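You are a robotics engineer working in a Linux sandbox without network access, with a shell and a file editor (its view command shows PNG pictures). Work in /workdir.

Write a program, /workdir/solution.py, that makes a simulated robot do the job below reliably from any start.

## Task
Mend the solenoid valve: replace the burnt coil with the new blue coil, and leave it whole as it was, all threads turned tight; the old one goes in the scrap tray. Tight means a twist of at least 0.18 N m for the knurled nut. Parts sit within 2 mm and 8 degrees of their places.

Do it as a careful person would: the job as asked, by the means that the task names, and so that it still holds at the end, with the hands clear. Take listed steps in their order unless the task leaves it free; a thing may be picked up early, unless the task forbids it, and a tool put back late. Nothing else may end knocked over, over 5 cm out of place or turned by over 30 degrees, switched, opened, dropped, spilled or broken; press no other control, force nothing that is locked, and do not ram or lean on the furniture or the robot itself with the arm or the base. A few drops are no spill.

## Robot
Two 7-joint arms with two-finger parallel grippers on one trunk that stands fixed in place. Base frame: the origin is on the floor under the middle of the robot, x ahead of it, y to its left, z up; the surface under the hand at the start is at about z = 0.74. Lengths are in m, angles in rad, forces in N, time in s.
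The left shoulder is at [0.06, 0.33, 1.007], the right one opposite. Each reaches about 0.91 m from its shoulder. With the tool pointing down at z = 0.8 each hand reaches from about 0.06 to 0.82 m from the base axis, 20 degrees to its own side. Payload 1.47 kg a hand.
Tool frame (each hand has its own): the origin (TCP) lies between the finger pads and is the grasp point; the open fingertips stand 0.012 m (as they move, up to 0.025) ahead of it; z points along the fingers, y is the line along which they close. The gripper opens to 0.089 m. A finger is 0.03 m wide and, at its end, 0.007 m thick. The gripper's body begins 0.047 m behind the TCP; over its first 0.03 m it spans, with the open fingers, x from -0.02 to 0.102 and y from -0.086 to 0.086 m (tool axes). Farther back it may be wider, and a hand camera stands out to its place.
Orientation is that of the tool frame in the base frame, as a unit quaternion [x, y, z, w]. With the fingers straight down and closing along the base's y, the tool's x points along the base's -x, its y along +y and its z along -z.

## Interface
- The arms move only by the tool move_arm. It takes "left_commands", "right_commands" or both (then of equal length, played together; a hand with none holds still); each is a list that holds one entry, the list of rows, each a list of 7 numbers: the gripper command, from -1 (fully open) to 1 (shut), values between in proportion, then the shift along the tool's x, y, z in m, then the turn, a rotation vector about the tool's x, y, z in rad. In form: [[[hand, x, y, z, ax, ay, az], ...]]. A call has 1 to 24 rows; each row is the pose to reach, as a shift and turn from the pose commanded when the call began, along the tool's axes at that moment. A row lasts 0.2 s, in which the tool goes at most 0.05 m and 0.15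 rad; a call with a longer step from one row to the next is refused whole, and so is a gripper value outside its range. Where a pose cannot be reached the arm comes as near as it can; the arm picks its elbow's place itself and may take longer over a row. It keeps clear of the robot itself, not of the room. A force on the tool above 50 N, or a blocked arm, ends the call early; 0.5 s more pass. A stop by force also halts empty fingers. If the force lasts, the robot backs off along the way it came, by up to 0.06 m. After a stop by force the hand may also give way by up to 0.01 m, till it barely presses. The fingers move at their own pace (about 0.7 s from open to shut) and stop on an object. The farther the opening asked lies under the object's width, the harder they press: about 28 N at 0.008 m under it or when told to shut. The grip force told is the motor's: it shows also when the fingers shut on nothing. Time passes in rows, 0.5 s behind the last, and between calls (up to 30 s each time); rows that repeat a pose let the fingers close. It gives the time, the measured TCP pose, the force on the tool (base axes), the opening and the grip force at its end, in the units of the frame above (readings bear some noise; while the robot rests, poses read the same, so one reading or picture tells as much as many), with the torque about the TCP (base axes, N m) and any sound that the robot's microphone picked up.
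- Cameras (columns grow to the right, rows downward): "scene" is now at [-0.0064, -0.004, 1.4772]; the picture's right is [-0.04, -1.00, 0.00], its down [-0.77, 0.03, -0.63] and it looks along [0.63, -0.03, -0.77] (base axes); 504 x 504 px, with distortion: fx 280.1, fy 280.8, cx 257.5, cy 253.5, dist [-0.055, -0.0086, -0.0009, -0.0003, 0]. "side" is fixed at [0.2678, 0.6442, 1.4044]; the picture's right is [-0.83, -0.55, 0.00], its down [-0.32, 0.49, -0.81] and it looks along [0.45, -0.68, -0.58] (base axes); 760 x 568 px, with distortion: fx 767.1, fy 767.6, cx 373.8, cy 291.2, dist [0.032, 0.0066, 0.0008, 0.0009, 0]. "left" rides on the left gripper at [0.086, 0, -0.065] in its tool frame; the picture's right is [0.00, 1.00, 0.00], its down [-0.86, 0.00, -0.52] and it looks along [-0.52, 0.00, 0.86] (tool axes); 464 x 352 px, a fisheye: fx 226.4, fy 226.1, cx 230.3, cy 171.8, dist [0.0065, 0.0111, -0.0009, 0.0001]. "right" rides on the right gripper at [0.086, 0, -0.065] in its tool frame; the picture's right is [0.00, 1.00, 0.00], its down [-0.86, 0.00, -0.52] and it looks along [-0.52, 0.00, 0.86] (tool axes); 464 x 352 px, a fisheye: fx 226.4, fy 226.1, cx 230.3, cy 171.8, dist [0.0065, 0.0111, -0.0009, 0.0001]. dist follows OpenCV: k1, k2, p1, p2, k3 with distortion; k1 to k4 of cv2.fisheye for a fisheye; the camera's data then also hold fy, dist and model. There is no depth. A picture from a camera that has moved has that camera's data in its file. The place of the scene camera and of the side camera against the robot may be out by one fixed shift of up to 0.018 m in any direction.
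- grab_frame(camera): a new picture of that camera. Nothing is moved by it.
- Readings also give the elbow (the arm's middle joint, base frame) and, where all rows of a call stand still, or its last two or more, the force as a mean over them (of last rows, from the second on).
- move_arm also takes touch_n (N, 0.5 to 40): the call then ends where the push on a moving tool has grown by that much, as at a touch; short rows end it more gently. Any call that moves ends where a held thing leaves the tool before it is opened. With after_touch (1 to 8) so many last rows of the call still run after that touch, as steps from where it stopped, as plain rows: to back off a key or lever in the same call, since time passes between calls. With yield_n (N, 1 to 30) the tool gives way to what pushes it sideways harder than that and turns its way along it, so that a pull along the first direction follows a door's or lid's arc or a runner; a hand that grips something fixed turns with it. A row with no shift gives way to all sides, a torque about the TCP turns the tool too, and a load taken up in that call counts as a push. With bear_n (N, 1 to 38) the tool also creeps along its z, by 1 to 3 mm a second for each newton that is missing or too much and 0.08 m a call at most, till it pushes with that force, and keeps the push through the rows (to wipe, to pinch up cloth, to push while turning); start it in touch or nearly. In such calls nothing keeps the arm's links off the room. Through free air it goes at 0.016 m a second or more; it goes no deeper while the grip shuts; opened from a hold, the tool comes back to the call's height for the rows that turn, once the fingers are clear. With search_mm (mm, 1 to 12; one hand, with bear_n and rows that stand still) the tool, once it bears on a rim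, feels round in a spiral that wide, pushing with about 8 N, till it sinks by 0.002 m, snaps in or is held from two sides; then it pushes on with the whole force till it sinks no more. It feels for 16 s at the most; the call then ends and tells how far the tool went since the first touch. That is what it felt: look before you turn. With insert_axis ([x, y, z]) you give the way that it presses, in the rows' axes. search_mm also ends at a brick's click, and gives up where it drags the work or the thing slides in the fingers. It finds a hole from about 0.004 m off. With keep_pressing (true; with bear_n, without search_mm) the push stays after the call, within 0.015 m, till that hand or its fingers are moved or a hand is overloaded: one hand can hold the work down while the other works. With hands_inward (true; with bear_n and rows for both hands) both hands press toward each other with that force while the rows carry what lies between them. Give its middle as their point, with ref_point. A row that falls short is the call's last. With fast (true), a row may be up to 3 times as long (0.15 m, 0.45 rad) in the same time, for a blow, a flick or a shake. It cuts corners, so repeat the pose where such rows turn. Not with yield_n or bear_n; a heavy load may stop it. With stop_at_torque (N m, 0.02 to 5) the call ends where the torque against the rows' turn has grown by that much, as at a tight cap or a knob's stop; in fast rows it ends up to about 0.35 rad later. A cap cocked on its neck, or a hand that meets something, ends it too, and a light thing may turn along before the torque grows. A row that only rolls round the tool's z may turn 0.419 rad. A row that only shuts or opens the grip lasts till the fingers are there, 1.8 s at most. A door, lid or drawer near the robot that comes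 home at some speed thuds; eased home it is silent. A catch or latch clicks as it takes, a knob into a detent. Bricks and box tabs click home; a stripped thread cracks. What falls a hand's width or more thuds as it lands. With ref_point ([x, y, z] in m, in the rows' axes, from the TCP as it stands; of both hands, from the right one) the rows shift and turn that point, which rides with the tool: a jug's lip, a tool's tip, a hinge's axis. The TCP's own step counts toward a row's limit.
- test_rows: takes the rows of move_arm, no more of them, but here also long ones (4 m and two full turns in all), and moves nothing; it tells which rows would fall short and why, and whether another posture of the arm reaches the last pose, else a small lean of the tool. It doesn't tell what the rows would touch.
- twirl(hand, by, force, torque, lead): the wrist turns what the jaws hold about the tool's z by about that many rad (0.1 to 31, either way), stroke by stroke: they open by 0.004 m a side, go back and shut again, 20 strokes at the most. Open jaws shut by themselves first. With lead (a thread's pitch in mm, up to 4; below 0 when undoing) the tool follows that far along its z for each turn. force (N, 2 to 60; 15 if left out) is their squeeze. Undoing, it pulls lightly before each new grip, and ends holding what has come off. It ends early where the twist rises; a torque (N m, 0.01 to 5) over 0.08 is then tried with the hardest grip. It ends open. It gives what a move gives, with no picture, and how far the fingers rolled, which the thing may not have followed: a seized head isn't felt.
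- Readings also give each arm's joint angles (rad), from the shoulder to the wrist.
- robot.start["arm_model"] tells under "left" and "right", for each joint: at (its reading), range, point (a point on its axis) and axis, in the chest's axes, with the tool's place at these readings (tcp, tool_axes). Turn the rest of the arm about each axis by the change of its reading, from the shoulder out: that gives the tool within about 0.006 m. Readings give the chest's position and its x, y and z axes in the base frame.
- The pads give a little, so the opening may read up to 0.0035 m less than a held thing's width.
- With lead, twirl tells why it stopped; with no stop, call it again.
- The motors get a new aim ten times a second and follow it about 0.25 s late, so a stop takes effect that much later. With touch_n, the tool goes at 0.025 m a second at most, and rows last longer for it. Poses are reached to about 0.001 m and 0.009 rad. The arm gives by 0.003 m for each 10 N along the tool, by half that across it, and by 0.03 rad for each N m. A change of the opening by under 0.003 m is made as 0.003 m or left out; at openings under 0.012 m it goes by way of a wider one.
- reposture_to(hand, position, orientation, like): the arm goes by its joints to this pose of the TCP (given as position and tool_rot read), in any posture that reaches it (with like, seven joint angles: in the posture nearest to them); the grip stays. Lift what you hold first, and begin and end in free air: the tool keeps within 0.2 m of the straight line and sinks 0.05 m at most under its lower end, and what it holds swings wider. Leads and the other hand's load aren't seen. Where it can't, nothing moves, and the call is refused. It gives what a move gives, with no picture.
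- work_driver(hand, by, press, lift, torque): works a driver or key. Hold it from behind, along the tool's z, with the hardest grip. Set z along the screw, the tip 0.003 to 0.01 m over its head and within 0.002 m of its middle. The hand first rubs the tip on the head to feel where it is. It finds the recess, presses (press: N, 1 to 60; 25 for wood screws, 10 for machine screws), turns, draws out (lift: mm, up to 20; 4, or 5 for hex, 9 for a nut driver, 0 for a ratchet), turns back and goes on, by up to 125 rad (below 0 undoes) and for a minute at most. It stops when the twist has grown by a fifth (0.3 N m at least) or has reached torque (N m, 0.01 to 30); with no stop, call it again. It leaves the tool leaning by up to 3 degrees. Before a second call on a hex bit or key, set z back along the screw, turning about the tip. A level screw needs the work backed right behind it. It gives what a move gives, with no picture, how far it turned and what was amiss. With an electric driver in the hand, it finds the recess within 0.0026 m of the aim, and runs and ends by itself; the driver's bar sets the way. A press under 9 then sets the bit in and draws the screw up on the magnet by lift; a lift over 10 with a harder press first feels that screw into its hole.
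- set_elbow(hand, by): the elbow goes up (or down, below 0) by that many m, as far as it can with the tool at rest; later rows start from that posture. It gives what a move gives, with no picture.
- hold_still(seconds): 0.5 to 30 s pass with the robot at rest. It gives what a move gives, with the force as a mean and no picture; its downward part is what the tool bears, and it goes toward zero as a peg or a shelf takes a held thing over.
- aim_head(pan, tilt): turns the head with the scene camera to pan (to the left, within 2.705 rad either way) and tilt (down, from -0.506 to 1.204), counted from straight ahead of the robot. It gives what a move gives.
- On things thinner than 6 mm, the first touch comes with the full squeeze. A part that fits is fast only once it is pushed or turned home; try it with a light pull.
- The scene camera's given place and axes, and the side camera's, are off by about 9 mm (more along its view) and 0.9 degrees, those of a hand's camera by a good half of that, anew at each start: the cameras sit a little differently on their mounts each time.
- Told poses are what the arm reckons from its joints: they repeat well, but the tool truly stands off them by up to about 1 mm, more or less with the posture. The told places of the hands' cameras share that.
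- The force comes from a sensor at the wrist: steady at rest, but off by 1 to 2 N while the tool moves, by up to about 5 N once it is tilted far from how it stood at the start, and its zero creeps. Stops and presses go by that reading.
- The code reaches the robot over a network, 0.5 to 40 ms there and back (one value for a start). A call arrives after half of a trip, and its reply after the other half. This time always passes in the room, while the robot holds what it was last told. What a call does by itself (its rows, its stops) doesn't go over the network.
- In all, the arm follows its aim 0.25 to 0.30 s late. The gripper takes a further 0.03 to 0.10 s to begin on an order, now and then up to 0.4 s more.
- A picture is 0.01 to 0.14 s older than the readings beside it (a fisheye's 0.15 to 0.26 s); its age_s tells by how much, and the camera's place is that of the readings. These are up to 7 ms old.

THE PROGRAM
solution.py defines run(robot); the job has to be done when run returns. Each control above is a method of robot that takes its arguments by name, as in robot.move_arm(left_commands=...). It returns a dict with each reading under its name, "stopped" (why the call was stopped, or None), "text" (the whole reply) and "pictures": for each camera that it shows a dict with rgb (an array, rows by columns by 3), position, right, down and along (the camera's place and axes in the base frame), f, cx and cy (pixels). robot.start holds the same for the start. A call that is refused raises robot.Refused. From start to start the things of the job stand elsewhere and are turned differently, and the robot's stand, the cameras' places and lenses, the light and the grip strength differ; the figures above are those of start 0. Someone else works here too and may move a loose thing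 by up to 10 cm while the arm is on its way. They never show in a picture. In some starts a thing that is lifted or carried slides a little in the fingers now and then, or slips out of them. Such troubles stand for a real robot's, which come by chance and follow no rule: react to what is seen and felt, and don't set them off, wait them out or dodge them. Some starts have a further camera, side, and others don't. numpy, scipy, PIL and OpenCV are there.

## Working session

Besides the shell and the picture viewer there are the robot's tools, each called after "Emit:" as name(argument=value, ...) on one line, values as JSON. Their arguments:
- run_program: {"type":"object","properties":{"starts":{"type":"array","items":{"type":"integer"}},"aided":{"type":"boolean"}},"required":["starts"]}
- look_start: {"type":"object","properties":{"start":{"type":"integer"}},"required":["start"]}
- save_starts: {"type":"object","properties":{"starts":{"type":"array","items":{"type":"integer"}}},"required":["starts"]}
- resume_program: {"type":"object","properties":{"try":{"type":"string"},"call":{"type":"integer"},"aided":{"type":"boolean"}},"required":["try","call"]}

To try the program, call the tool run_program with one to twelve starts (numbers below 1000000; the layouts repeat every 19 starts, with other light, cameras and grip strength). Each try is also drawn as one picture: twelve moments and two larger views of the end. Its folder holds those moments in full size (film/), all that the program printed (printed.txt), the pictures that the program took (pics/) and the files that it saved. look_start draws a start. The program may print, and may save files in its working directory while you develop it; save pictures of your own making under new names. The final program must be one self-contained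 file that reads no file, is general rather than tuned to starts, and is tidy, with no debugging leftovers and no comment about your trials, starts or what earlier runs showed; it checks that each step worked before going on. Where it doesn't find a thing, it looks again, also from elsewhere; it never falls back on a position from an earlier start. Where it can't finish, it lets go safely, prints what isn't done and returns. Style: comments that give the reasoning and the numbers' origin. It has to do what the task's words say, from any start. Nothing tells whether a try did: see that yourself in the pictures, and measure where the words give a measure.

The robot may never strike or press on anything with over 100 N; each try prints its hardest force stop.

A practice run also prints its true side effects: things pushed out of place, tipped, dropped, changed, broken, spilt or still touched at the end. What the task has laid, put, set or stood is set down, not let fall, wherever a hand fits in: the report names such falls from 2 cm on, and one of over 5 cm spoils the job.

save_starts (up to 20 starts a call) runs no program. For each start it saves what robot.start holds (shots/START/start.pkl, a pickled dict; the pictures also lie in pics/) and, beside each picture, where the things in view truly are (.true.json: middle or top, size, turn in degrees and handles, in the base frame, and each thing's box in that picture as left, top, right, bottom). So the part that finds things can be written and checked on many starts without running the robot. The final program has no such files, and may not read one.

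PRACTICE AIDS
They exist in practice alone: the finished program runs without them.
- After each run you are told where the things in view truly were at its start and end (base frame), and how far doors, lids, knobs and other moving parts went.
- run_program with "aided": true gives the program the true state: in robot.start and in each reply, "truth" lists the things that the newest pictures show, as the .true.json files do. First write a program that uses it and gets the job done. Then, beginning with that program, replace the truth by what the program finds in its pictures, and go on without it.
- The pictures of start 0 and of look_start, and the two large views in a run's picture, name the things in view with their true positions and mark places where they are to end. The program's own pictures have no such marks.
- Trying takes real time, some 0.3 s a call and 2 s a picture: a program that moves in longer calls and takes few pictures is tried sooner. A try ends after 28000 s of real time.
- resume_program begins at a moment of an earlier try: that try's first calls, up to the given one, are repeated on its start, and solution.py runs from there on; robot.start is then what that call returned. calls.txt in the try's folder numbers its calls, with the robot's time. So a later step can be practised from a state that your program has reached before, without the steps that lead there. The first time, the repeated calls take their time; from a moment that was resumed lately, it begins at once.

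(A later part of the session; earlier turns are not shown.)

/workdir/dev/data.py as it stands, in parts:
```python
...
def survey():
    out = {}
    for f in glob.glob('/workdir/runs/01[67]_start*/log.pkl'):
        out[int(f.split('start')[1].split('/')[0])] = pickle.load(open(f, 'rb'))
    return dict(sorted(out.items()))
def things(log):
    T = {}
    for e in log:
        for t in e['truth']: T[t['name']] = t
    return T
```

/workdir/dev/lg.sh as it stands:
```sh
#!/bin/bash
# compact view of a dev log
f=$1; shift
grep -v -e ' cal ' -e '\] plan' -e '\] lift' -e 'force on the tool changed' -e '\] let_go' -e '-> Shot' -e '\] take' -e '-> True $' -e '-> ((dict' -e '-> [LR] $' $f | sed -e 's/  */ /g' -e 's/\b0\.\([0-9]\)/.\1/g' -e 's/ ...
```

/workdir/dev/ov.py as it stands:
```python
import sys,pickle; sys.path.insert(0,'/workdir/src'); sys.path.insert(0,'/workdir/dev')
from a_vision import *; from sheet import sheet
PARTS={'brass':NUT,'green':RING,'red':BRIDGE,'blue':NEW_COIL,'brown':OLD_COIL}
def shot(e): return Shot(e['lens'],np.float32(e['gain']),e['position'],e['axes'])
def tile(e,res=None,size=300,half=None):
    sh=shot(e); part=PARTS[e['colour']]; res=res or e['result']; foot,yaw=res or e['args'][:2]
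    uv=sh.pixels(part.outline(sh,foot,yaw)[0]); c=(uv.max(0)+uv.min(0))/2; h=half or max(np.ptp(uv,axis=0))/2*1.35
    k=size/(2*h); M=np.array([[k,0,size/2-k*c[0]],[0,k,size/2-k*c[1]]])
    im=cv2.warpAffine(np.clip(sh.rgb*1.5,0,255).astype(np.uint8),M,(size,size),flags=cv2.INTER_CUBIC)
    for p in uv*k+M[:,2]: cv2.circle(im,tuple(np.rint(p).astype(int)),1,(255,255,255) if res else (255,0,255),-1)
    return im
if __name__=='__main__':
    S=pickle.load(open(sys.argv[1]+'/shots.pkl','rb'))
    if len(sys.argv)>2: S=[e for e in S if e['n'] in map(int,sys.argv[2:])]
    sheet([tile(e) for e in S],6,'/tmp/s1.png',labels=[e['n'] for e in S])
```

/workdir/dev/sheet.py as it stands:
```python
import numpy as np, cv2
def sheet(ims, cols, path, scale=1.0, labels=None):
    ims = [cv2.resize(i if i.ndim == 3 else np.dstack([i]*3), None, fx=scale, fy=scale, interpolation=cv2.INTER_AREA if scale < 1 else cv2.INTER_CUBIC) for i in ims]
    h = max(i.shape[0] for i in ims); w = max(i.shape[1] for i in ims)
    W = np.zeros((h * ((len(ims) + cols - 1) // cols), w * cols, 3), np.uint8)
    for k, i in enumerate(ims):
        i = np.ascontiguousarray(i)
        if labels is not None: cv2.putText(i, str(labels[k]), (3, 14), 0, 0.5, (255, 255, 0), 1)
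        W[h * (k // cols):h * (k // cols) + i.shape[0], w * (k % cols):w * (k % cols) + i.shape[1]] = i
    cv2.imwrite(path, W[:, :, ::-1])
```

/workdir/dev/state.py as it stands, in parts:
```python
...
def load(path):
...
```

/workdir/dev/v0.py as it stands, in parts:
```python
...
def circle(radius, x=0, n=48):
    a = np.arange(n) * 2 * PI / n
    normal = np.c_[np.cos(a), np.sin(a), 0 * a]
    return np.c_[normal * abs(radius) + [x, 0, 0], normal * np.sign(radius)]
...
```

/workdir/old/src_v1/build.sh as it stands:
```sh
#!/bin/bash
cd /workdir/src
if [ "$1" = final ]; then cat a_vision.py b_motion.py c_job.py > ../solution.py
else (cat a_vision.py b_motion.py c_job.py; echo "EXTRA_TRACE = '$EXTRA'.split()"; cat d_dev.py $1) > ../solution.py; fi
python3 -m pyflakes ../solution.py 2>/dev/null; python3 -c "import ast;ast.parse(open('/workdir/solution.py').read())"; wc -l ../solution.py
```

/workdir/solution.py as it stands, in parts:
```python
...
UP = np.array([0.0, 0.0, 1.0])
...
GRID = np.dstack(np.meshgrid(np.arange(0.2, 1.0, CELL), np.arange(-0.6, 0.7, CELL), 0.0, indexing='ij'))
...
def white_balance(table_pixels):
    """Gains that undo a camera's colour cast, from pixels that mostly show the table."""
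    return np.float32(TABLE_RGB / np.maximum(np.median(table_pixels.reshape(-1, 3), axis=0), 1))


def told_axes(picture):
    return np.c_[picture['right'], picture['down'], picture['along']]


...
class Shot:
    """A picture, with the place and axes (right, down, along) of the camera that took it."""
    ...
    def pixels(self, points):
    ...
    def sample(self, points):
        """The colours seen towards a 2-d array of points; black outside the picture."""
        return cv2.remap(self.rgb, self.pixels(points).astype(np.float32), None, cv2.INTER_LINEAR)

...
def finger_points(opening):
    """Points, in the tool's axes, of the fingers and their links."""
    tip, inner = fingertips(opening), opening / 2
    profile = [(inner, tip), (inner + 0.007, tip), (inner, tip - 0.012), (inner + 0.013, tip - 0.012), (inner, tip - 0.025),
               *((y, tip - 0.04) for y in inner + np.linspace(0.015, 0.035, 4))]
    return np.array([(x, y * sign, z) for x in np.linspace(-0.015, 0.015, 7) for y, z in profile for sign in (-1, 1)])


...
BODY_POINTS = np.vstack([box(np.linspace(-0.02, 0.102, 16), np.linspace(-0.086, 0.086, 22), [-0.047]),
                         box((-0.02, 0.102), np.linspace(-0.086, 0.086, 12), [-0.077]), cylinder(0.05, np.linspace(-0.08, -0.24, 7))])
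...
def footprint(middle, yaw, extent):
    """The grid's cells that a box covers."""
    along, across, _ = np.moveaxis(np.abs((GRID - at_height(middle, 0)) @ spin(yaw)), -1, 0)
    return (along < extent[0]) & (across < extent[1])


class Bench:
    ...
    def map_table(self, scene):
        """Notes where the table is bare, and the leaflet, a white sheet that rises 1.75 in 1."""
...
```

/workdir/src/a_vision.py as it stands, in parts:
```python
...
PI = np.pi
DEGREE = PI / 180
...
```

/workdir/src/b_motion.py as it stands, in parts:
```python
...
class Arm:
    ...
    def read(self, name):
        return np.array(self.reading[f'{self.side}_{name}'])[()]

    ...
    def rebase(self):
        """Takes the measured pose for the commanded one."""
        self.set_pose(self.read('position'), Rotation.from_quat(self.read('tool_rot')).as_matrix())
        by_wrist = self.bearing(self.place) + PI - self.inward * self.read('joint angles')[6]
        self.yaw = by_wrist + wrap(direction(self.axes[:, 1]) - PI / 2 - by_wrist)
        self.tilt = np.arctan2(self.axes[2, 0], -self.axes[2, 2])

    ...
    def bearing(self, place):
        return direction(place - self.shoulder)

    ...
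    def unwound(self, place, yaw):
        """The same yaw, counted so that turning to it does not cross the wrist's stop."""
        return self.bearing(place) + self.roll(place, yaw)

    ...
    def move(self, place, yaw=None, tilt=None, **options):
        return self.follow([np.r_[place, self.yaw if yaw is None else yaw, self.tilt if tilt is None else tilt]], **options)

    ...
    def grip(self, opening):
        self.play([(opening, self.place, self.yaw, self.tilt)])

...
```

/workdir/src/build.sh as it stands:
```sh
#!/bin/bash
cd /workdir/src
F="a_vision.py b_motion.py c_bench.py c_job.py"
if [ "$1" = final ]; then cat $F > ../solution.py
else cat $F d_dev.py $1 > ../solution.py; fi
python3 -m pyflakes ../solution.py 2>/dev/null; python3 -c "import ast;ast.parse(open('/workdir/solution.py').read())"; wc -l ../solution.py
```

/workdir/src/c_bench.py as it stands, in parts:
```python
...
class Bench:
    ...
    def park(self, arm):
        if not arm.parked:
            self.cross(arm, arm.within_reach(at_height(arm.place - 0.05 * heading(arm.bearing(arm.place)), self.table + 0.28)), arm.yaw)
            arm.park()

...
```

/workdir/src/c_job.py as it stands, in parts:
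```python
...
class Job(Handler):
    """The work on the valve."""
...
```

```bash
cd /workdir; python3 dev/pv.py runs/032_start3:222 runs/032_start0:1152 runs/032_start0:451 runs/032_start5:681; W=200 dev/lg.sh runs/032_start3/dev.txt | grep -v "^m " | sed -n '1,48p'; ls runs/032_start3/film runs/032_start0/film
```

```text
STEP 0 at call 0
[0 t0] survey
[4 t5] overview
[5 t5] learn_camera L [.5883 .036 .848 .5887 .1113 .848 ]
[29 t38] feel_height L
[35 t45] rise -.0400 3 -> True [.5764 .1013 .8726] F [-.4 .2 1.5] q2 -.044 -> .7396363756653549
[38 t49] learn_camera R [.576 .0288 0. .5761 .1007 0. ]
[64 t85] map_valve L (Shot Shot Shot Shot Shot Shot) -> (array([1., 0.]), np.float64(3.139468560889286), [('left', array([.576 , .0288, .5761, .1007])), ('right', array([.5773, .0295, .5768, .1014]))]
STEP 1 at call 64
[64 t85] find_tray
[64 t85] overview
STEP 2 at call 67
[67 t90] find_new_coil
[67 t90] overview
[68 t90] locate new coil L
STEP 3 at call 71
[71 t95] remove_nut nut
[71 t95] reach_for nut (L 1.5687 .0000 [0. 0. .0278] .0280 .0340)
[80 t105] rise -.0226 3 -> False [.5752 .0295 .86 ] F [-.1 -.3 .4] q2 .202
ATTACH nut [ 0. 0. 27.8] yaw 0 w .0281 f 27.7
[194 t261] rise .0150 12 -> False [.5759 .0291 .8857] F [-.1 -.3 -.4] q2 .093
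[195 t262] put_aside L
[195 t262] set_down L [.42 .14 .7396] 2.2560 .0000
DROP nut row 8 of 10 [.42 .14 .8176]
!! Mishap the nut was dropped for practice
[196 t265] back_off
[197 t266] rise .0400 8 -> False [.42 .1405 .8483] F [ .4 -.4 .3] q2 .099
[198 t268] recover nut
[198 t268] search nut
[210 t285] blobs nut (Shot Shot Shot Shot) [.42 .14 .7396] -> ([.4901 .0805 .7573]) 
pose brass pic 222 [.4901 .0805 .7573] -> .89 [.4825 .0829 .7544] up [ .9519 -.3065 0. ] 1.2s -> FOUND nut [.4825 .0829 .7544] yaw 72 lean 90 ERR [-8.5 2.9 8.4] dyaw 6 TRUE [.491, .08, .754] tilt 90
[222 t300] shift nut
[222 t300] reach_for nut (R -.3116 .1745 [ .0098 -0. .0215] .0280 .0440)
[230 t316] rise -.0297 3 -> True [.4951 .0789 .7795] F [ .3 -.3 1. ] q2 .405
!! Mishap the nut could not be reached by the fingers
[231 t318] back_off
[232 t319] rise .0400 8 -> False [.4947 .0784 .8197] F [ .4 -.1 .3] q2 .421
[233 t321] recover nut
[233 t321] search nut
[247 t341] blobs nut (Shot Shot Shot Shot) [.4825 .0829 .7396] -> ([.4906 .0801 .758 ]) 
pose brass pic 259 [.4906 .0801 .758 ] -> .89 [.4824 .0831 .7546] up [ .9422 -.335 0. ] 1.1s -> FOUND nut [.4824 .0831 .7546] yaw 70 lean 90 ERR [-8.6 3.1 8.6] dyaw 4 TRUE [.491, .08, .754] tilt 90
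[259 t356] shift nut
[259 t356] reach_for nut (R -.3416 .1745 [ .0098 -0. .0215] .0280 .0440)
[267 t372] rise -.0297 3 -> True [.495 .078 .7791] F [ .4 -.5 1.2] q2 .401
!! Mishap the nut could not be reached by the fingers
[268 t374] back_off
[269 t375] rise .0400 8 -> False [.4951 .0783 .819 ] F [.5 .1 .3] q2 .419
runs/032_start0/film:
00_0s.png
01_69s.png
02_135s.png
03_260s.png
04_494s.png
05_679s.png
06_936s.png
07_1282s.png
08_1751s.png
09_2048s.png
10_2301s.png
11_2338s.png

runs/032_start3/film:
00_0s.png
01_64s.png
02_126s.png
03_196s.png
04_380s.png
05_586s.png
06_802s.png
07_1097s.png
08_1497s.png
09_1748s.png
10_1967s.png
11_2005s.png
```

View /tmp/s1.png

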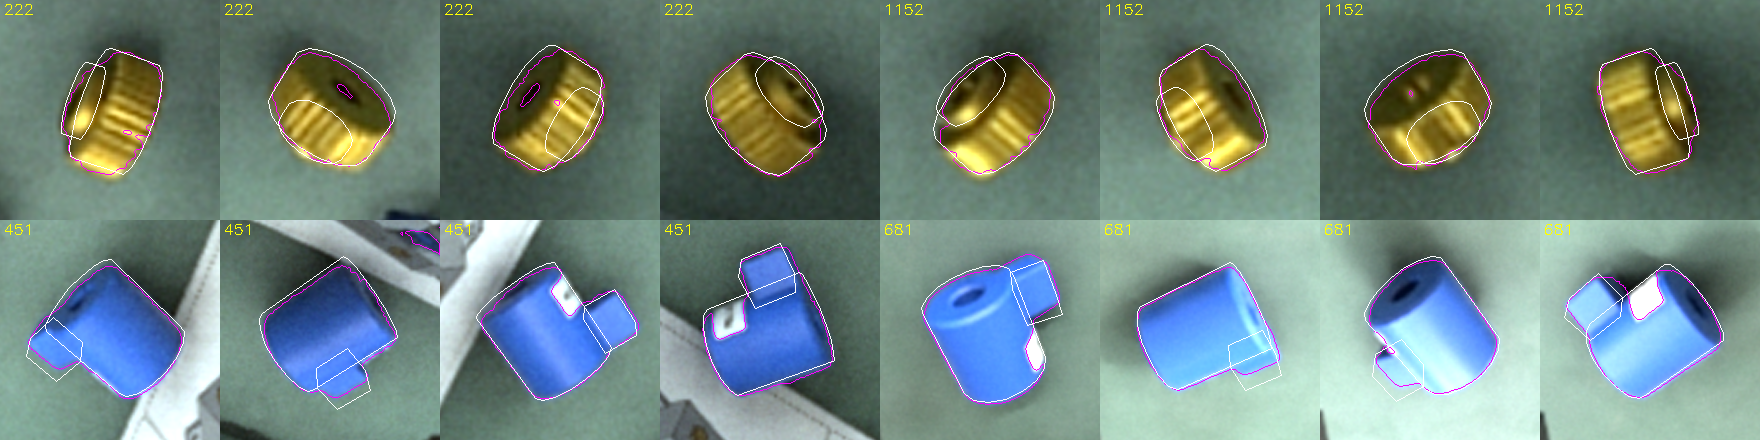

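```bash
cd /workdir; cat > dev/x_hand.py <<'EOF'

def run(robot):
    job = Job(robot)
    L, R = job.arms
    for a in job.arms: a.grip(0.044); a.park()
    out = []
    # left hand looks sideways at the right hand
    L.move(np.array([0.42, 0.25, 0.95]), L.bearing(np.array([0.42, 0.25, 0.95])) + PI / 2)
    L.move(np.array([0.42, 0.22, 0.90]), PI / 2)
    L.move(np.array([0.42, 0.17, 0.90]), PI / 2, 70 * DEGREE)
    place = np.array([0.42, -0.08, 0.86])
    for yaw in (270, 225, 180, 135, 90, 45):
        R.move(place, R.unwound(place, yaw * DEGREE), rest=2); R.rebase()
        r = robot.grab_frame(camera='left')
        s = robot.grab_frame(camera='scene')
        out.append(dict(left=r['pictures']['left'], scene=s['pictures']['scene'], place=R.place, axes=R.axes, q=R.read('joint angles')))
    import pickle; pickle.dump(out, open('hand.pkl', 'wb'))
EOF
cd src; cat a_vision.py b_motion.py c_bench.py c_job.py ../dev/x_hand.py > ../solution.py; echo "import sys" >/dev/null
```

```text
(no output)
```

Emit:
run_program(starts=[3], aided=true)

```text
start 3: the program ran to its end; ended at 25 s after 25 calls; force stops 0; side effects: none; picture: runs/034_start3/film.png
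truly, at the start (base frame, m): grey coil middle [0.57, 0.101, 0.801], turned -90.0 degrees; blue coil middle [0.447, 0.031, 0.761], turned 175.0 degrees; clamp bridge middle [0.577, 0.065, 0.838], turned -90.0 degrees; knurled nut middle [0.577, 0.101, 0.84], turned -90.0 degrees; knurled nut middle [0.577, 0.029, 0.84], turned -90.0 degrees; burnt coil middle [0.57, 0.029, 0.801], turned -90.0 degrees; scrap tray inside top [0.581, -0.215, 0.744], turned -97.0 degrees; ribbed parts board middle [0.577, 0.295, 0.75], turned -90.0 degrees; scrap tray middle [0.581, -0.215, 0.755], turned -97.0 degrees
truly, at the end (base frame, m): grey coil middle [0.57, 0.101, 0.801], turned -90.0 degrees; blue coil middle [0.447, 0.031, 0.761], turned 175.0 degrees; seal ring middle [0.577, 0.029, 0.824], turned -90.0 degrees; clamp bridge middle [0.577, 0.065, 0.838], turned -90.0 degrees; knurled nut middle [0.577, 0.101, 0.84], turned -90.0 degrees; knurled nut middle [0.577, 0.029, 0.84], turned -90.0 degrees; burnt coil middle [0.57, 0.029, 0.801], turned -90.0 degrees; scrap tray inside top [0.581, -0.215, 0.744], turned -97.0 degrees; scrap tray middle [0.581, -0.215, 0.755], turned -97.0 degrees; ribbed parts board middle [0.577, 0.295, 0.75], turned -90.0 degrees; valve leaflet middle [0.805, -0.019, 0.873], turned -102.0 degrees
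```

```bash
cd /workdir; src/build.sh final; cat > dev/hv.py <<'EOF'
import sys,pickle; sys.path.insert(0,'/workdir'); sys.path.insert(0,'/workdir/dev')
from solution import *
from sheet import sheet
out=pickle.load(open(sys.argv[1]+'/hand.pkl','rb')); T=[]
for e in out:
    p=e['left']; sh=Shot(p,1,p['position'],told_axes(p)); k=1.3
    im=cv2.resize(np.clip(p['rgb']*1.2,0,255).astype(np.uint8),None,fx=k,fy=k,interpolation=cv2.INTER_CUBIC)
    for pts,c in ((finger_points(0.044),(255,255,0)),(BODY_POINTS,(255,0,0))):
        for q in sh.pixels(e['place']+pts@e['axes'].T): cv2.circle(im,(int(q[0]*k),int(q[1]*k)),1,c,-1)
    T.append(im)
W=np.vstack([np.hstack(T[:3]),np.hstack(T[3:])]); cv2.imwrite('/tmp/s1.png',W[...,::-1])
EOF
python3 dev/hv.py runs/034_start3; grep -h leaflet -A12 shots/3/pics/000_scene.true.json | head -40
```

```text
1439 ../solution.py
```

View /tmp/s1.png

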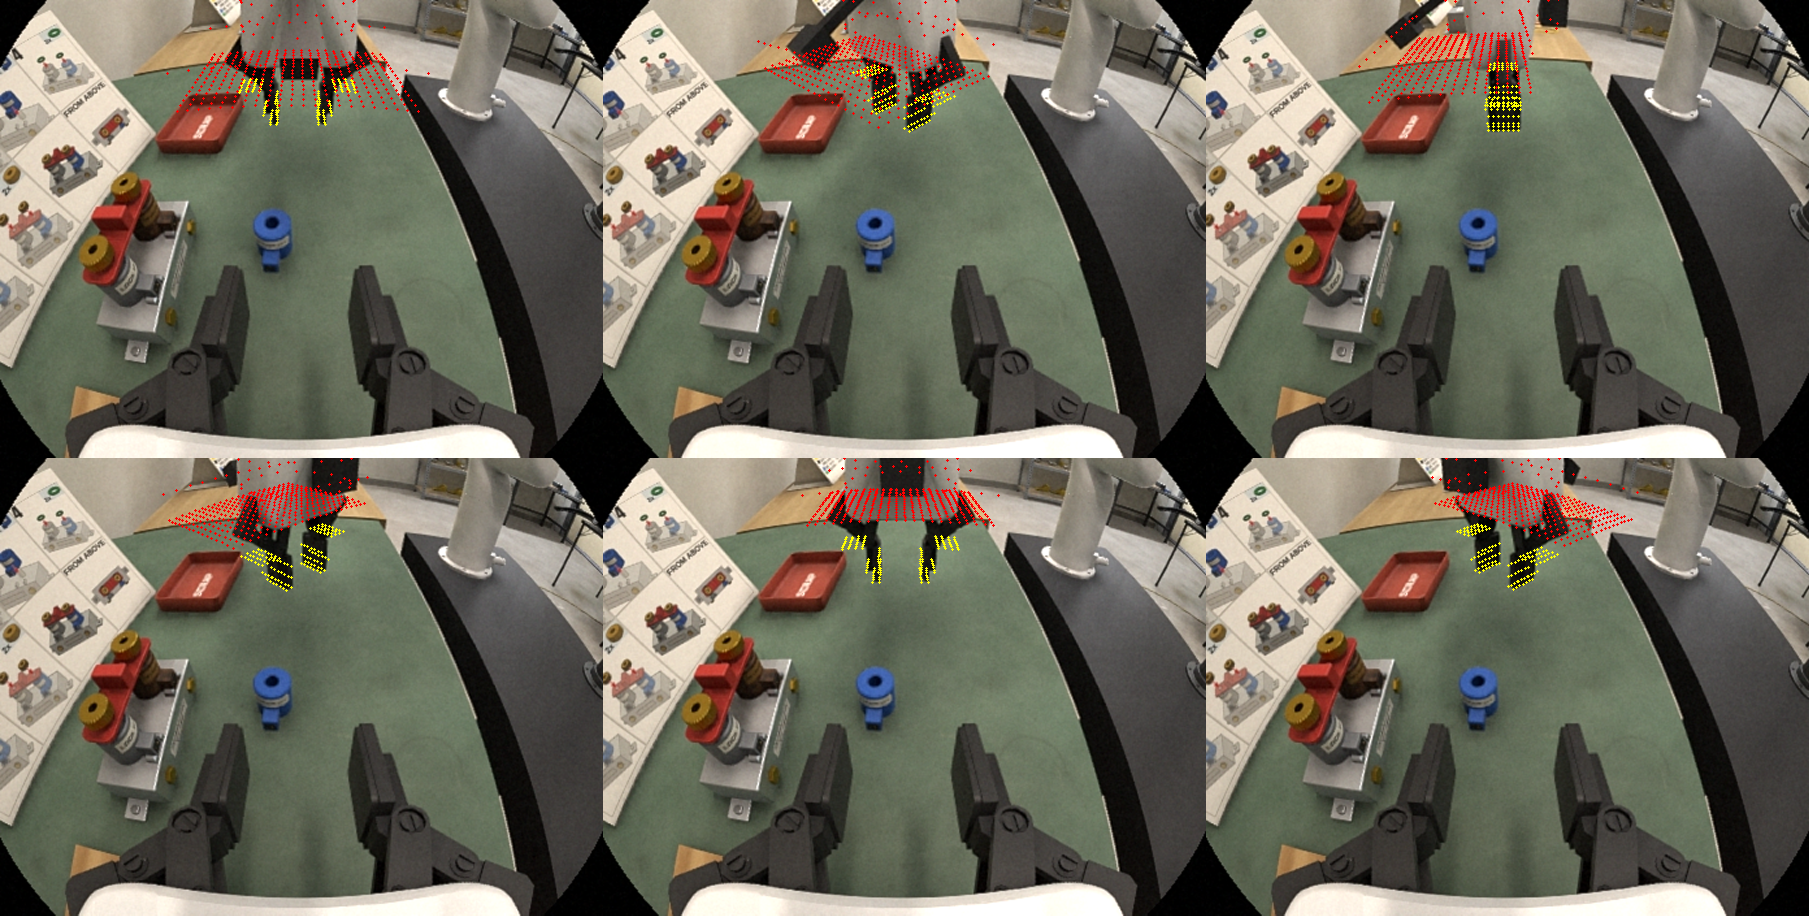

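```bash
cd /workdir; sed -i 's/L.move(np.array(\[0.42, 0.17, 0.90\]), PI \/ 2, 70 \* DEGREE)/L.move(np.array([0.42, 0.17, 0.96]), PI \/ 2, 100 * DEGREE)/; s/place = np.array(\[0.42, -0.08, 0.86\])/place = np.array([0.42, -0.10, 0.80])/; s/for yaw in (270, 225, 180, 135, 90, 45)/R.move(place + 0.1 * UP, R.unwound(place, 270 * DEGREE))\n    for yaw in (270, 225, 180, 135, 90, 45)/' dev/x_hand.py; cd src; cat a_vision.py b_motion.py c_bench.py c_job.py ../dev/x_hand.py > ../solution.py
```

```text
(no output)
```

Emit:
run_program(starts=[3], aided=true)

```text
start 3: the program ran to its end; ended at 26 s after 26 calls; force stops 0; side effects: none; picture: runs/035_start3/film.png
truly, at the start (base frame, m): grey coil middle [0.57, 0.101, 0.801], turned -90.0 degrees; blue coil middle [0.447, 0.031, 0.761], turned 175.0 degrees; clamp bridge middle [0.577, 0.065, 0.838], turned -90.0 degrees; knurled nut middle [0.577, 0.101, 0.84], turned -90.0 degrees; knurled nut middle [0.577, 0.029, 0.84], turned -90.0 degrees; burnt coil middle [0.57, 0.029, 0.801], turned -90.0 degrees; scrap tray inside top [0.581, -0.215, 0.744], turned -97.0 degrees; ribbed parts board middle [0.577, 0.295, 0.75], turned -90.0 degrees; scrap tray middle [0.581, -0.215, 0.755], turned -97.0 degrees
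truly, at the end (base frame, m): grey coil middle [0.57, 0.101, 0.801], turned -90.0 degrees; blue coil middle [0.447, 0.031, 0.761], turned 175.0 degrees; clamp bridge middle [0.577, 0.065, 0.838], turned -90.0 degrees; knurled nut middle [0.577, 0.101, 0.84], turned -90.0 degrees; knurled nut middle [0.577, 0.029, 0.84], turned -90.0 degrees; burnt coil middle [0.57, 0.029, 0.801], turned -90.0 degrees; scrap tray inside top [0.581, -0.215, 0.744], turned -97.0 degrees; scrap tray middle [0.581, -0.215, 0.755], turned -97.0 degrees; ribbed parts board middle [0.577, 0.295, 0.75], turned -90.0 degrees; valve leaflet middle [0.805, -0.019, 0.873], turned -102.0 degrees
```

```bash
cd /workdir; src/build.sh final; python3 dev/hv.py runs/035_start3
```

```text
1439 ../solution.py
```

View /tmp/s1.png

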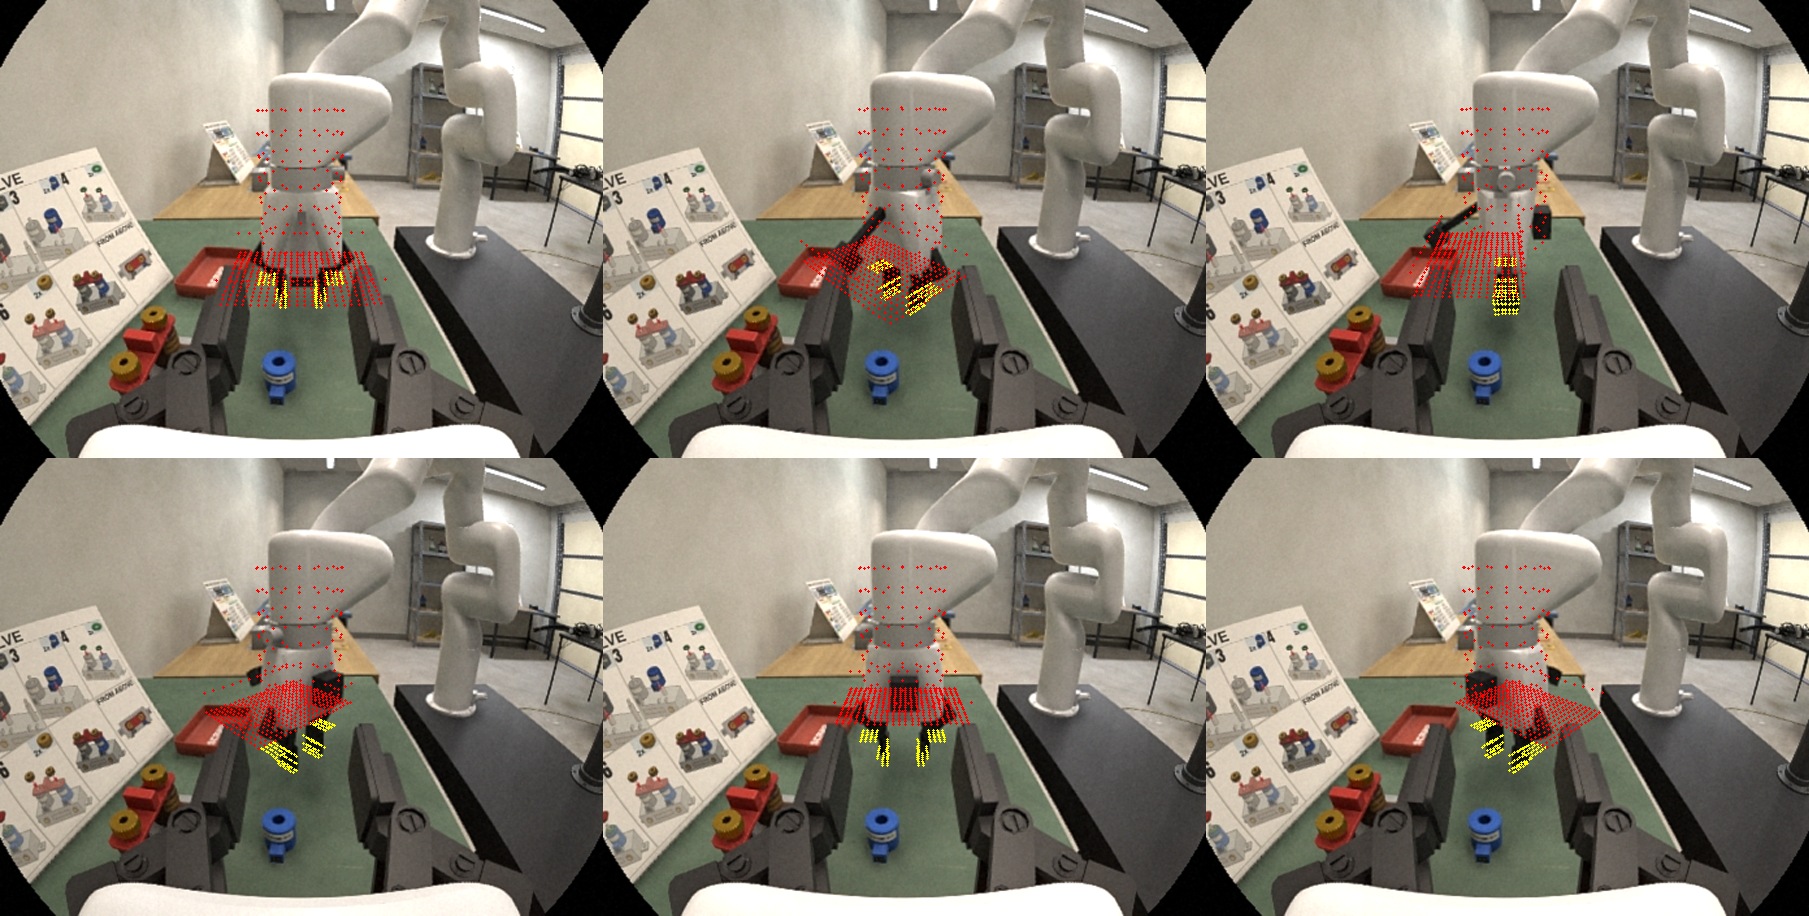

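```bash
cd /workdir; cat > dev/hv2.py <<'EOF'
import sys,pickle; sys.path.insert(0,'/workdir'); sys.path.insert(0,'/workdir/dev')
from solution import *
out=pickle.load(open(sys.argv[1]+'/hand.pkl','rb')); T=[]
s=0.0004
for e,ax,off in ((out[2],0,0.0),(out[4],1,-0.058),(out[0],1,0.09),(out[0],1,0.0)):
    p=e['left']; sh=Shot(p,1.3,p['position'],told_axes(p))
    z,u=np.mgrid[-0.30:0.04:s,-0.11:0.13:s]
    pts=np.dstack([u,0*u+off,z] if ax==0 else [0*u+off,u,z])
    im=np.clip(cv2.remap(sh.rgb,sh.pixels(e['place']+pts@e['axes'].T).astype(np.float32),None,cv2.INTER_CUBIC),0,255).astype(np.uint8)
    for a in np.arange(-0.30,0.04,0.02):
        r=int((a+.30)/s); im[r,::4]=(0,255,255); cv2.putText(im,'%.0f'%(a*1000),(0,r),0,0.4,(255,0,0))
    for a in np.arange(-0.10,0.13,0.02):
        c=int((a+.11)/s); im[::4,c]=(0,255,255); cv2.putText(im,'%.0f'%(a*1000),(c-10,12),0,0.4,(255,0,0))
    T.append(im)
cv2.imwrite('/tmp/s1.png',np.hstack([T[0],T[1],T[3]])[...,::-1])
EOF
python3 dev/hv2.py runs/035_start3
```

```text
(no output)
```

View /tmp/s1.png

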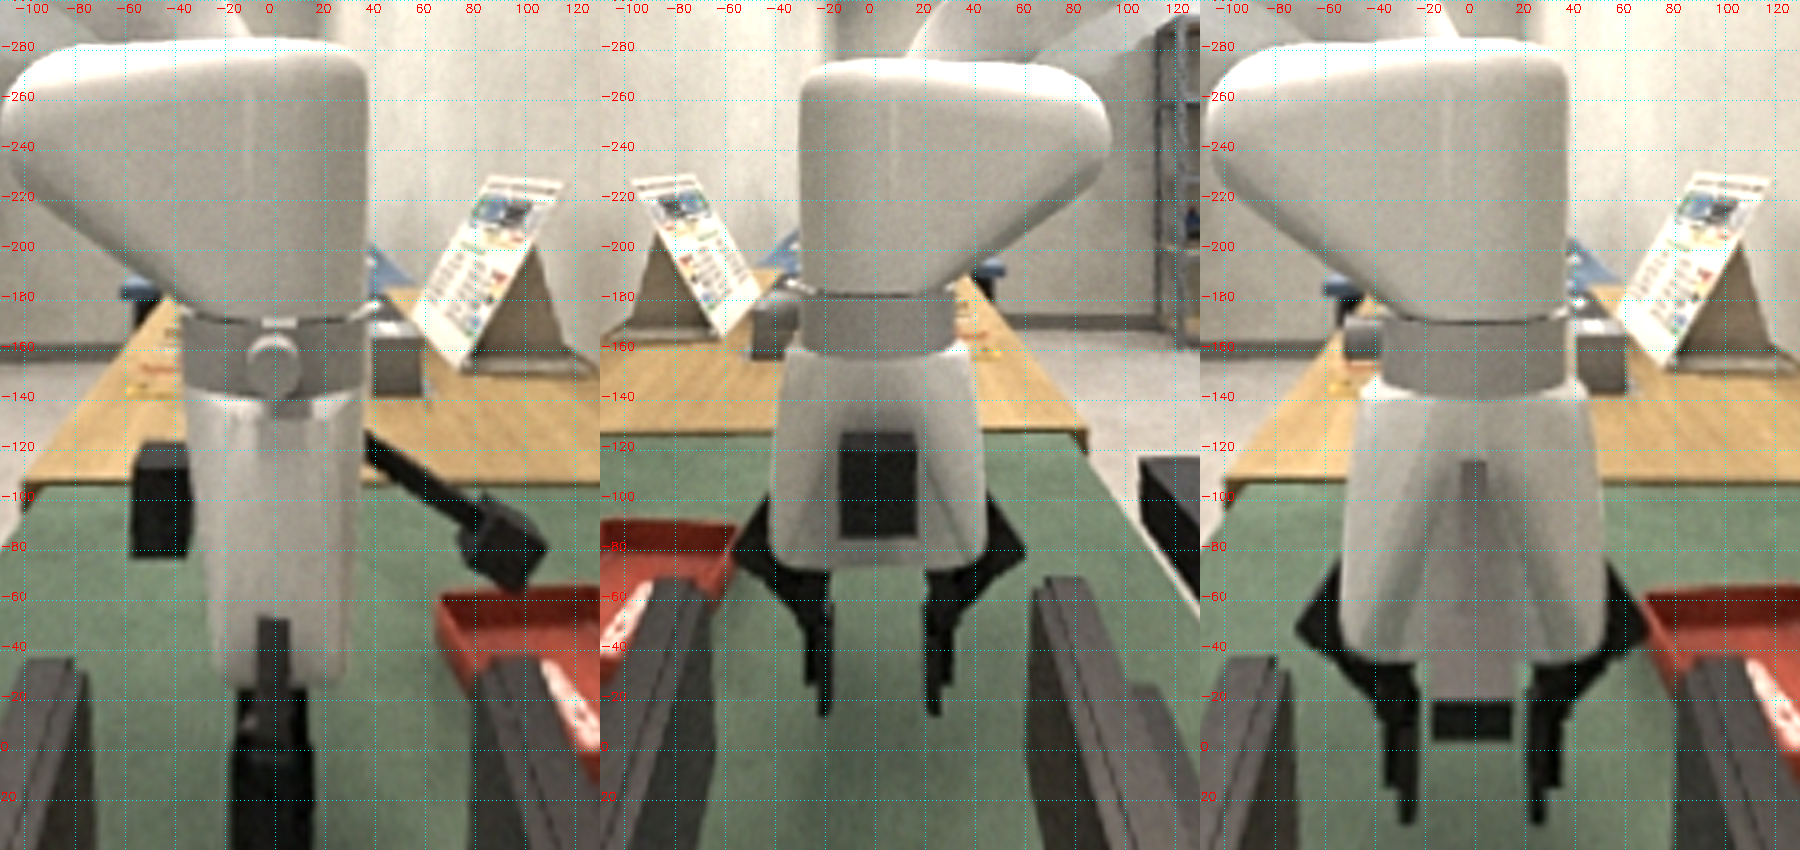

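```bash
cd /workdir; cat dev/data.py; cat dev/sheet.py; grep -l leaflet shots/*/pics/*.true.json | wc -l; python3 - <<'EOF'
import json,glob
seen={}
for f in sorted(glob.glob('/workdir/shots/*/pics/*.true.json')):
    d=json.load(open(f))
    for t in (d if isinstance(d,list) else d.get('things',[])):
        if 'leaflet' in t['name']: seen[f.split('/')[3]]=t
for k,v in seen.items(): print(k,v)
EOF
```

```text
import pickle, glob, numpy as np
def survey():
    out = {}
    for f in glob.glob('/workdir/runs/01[67]_start*/log.pkl'):
        out[int(f.split('start')[1].split('/')[0])] = pickle.load(open(f, 'rb'))
    return dict(sorted(out.items()))
def things(log):
    T = {}
    for e in log:
        for t in e['truth']: T[t['name']] = t
    return T
import numpy as np, cv2
def sheet(ims, cols, path, scale=1.0, labels=None):
    ims = [cv2.resize(i if i.ndim == 3 else np.dstack([i]*3), None, fx=scale, fy=scale, interpolation=cv2.INTER_AREA if scale < 1 else cv2.INTER_CUBIC) for i in ims]
    h = max(i.shape[0] for i in ims); w = max(i.shape[1] for i in ims)
    W = np.zeros((h * ((len(ims) + cols - 1) // cols), w * cols, 3), np.uint8)
    for k, i in enumerate(ims):
        i = np.ascontiguousarray(i)
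        if labels is not None: cv2.putText(i, str(labels[k]), (3, 14), 0, 0.5, (255, 255, 0), 1)
        W[h * (k // cols):h * (k // cols) + i.shape[0], w * (k % cols):w * (k % cols) + i.shape[1]] = i
    cv2.imwrite(path, W[:, :, ::-1])
0
```

```bash
cd /workdir; cat > dev/leaf.py <<'EOF'
import sys; sys.path.insert(0,'/workdir'); sys.path.insert(0,'/workdir/dev')
from solution import *
from data import *; from sheet import sheet
S=survey(); T=[];L=[]
for s,log in S.items():
    e=[e for e in log if e.get('camera')=='scene' or e.get('name')=='scene' or 'scene' in str(e.get('tag'))] if s else None
    if not s: print([ {k:type(v).__name__ if not isinstance(v,str) else v for k,v in e.items()} for e in log[:3]])
    t=things(log); print(s, t.get('valve leaflet') and {k:v for k,v in t['valve leaflet'].items() if k!='box'})
EOF
python3 dev/leaf.py
```

```text
[{'tag': 'scene', 'pic': 'dict', 'truth': 'list', 'side': 'NoneType', 'reading': 'NoneType'}, {'tag': 'over', 'pic': 'dict', 'truth': 'list', 'side': 'left', 'reading': 'dict'}, {'tag': 'cal', 'pic': 'dict', 'truth': 'list', 'side': 'left', 'reading': 'dict'}]
0 {'name': 'valve leaflet', 'centre': [0.864, 0.191, 0.873], 'size': [0.42, 0.193, 0.265], 'yaw': -90.0, 'tilt': 0, 'foot_top_z': [0.74, 1.005]}
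1 {'name': 'valve leaflet', 'centre': [0.897, 0.185, 0.873], 'size': [0.42, 0.193, 0.265], 'yaw': -82.0, 'tilt': 0, 'foot_top_z': [0.74, 1.005]}
2 {'name': 'valve leaflet', 'centre': [0.906, -0.043, 0.873], 'size': [0.42, 0.193, 0.265], 'yaw': -88.0, 'tilt': 0, 'foot_top_z': [0.74, 1.005]}
3 {'name': 'valve leaflet', 'centre': [0.805, -0.019, 0.873], 'size': [0.42, 0.193, 0.265], 'yaw': -102.0, 'tilt': 0, 'foot_top_z': [0.74, 1.005]}
4 {'name': 'valve leaflet', 'centre': [0.894, 0.084, 0.873], 'size': [0.42, 0.193, 0.265], 'yaw': -93.0, 'tilt': 0, 'foot_top_z': [0.74, 1.005]}
5 {'name': 'valve leaflet', 'centre': [0.91, 0.149, 0.873], 'size': [0.42, 0.193, 0.265], 'yaw': -97.0, 'tilt': 0, 'foot_top_z': [0.74, 1.005]}
6 {'name': 'valve leaflet', 'centre': [0.951, 0.301, 0.873], 'size': [0.42, 0.193, 0.265], 'yaw': -85.0, 'tilt': 0, 'foot_top_z': [0.74, 1.005]}
7 {'name': 'valve leaflet', 'centre': [0.791, 0.276, 0.873], 'size': [0.42, 0.193, 0.265], 'yaw': -90.0, 'tilt': 0, 'foot_top_z': [0.74, 1.005]}
8 {'name': 'valve leaflet', 'centre': [0.866, 0.027, 0.873], 'size': [0.42, 0.193, 0.265], 'yaw': -99.0, 'tilt': 0, 'foot_top_z': [0.74, 1.005]}
9 {'name': 'valve leaflet', 'centre': [0.887, 0.055, 0.873], 'size': [0.42, 0.193, 0.265], 'yaw': -77.0, 'tilt': 0, 'foot_top_z': [0.74, 1.005]}
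10 {'name': 'valve leaflet', 'centre': [0.878, 0.152, 0.873], 'size': [0.42, 0.193, 0.265], 'yaw': -86.0, 'tilt': 0, 'foot_top_z': [0.74, 1.005]}
11 {'name': 'valve leaflet', 'centre': [0.931, 0.178, 0.873], 'size': [0.42, 0.193, 0.265], 'yaw': -106.0, 'tilt': 0, 'foot_top_z': [0.74, 1.005]}
12 {'name': 'valve leaflet', 'centre': [0.835, 0.169, 0.873], 'size': [0.42, 0.193, 0.265], 'yaw': -83.0, 'tilt': 0, 'foot_top_z': [0.74, 1.005]}
13 {'name': 'valve leaflet', 'centre': [0.872, 0.317, 0.873], 'size': [0.42, 0.193, 0.265], 'yaw': -79.0, 'tilt': 0, 'foot_top_z': [0.74, 1.005]}
14 {'name': 'valve leaflet', 'centre': [0.849, 0.249, 0.873], 'size': [0.42, 0.193, 0.265], 'yaw': -90.0, 'tilt': 0, 'foot_top_z': [0.74, 1.005]}
15 {'name': 'valve leaflet', 'centre': [0.835, 0.203, 0.873], 'size': [0.42, 0.193, 0.265], 'yaw': -97.0, 'tilt': 0, 'foot_top_z': [0.74, 1.005]}
16 {'name': 'valve leaflet', 'centre': [0.858, 0.113, 0.873], 'size': [0.42, 0.193, 0.265], 'yaw': -87.0, 'tilt': 0, 'foot_top_z': [0.74, 1.005]}
17 {'name': 'valve leaflet', 'centre': [0.872, 0.145, 0.873], 'size': [0.42, 0.193, 0.265], 'yaw': -96.0, 'tilt': 0, 'foot_top_z': [0.74, 1.005]}
18 {'name': 'valve leaflet', 'centre': [0.901, 0.068, 0.873], 'size': [0.42, 0.193, 0.265], 'yaw': -86.0, 'tilt': 0, 'foot_top_z': [0.74, 1.005]}
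```

```bash
cd /workdir; cat > dev/leaf.py <<'EOF'
import sys; sys.path.insert(0,'/workdir'); sys.path.insert(0,'/workdir/dev')
from solution import *
from data import *; from sheet import sheet
S=survey(); T=[];L=[]
for s,log in S.items():
    p=log[0]['pic']; b=object.__new__(Bench); b.table=.74
    pose=p['position'],told_axes(p)
    sh=Shot(p,white_balance(Shot(p,1,*pose).sample(GRID[40:200,120:400]+.74*UP)),*pose)
    b.map_table(sh)
    im=np.clip(sh.sample(GRID+.74*UP),0,255).astype(np.uint8)
    for h,c in ((0.005,(255,0,0)),(0.1,(255,128,0)),(0.2,(255,255,0))):
        cv2.drawContours(im,cv2.findContours((b.leaflet>h).astype(np.uint8),cv2.RETR_LIST,cv2.CHAIN_APPROX_NONE)[0],-1,c,1)
    t=things(log)['valve leaflet']
    fp=footprint(t['centre'],np.radians(t['yaw']),(.21,.0965))
    cv2.drawContours(im,cv2.findContours(fp.astype(np.uint8),cv2.RETR_LIST,cv2.CHAIN_APPROX_NONE)[0],-1,(0,0,255),1)
    T.append(np.ascontiguousarray(im[::-1,::-1][:200,20:440])); L.append(s)
sheet(T,4,'/tmp/s1.png',labels=L)
EOF
python3 dev/leaf.py
```

```text
(no output)
```

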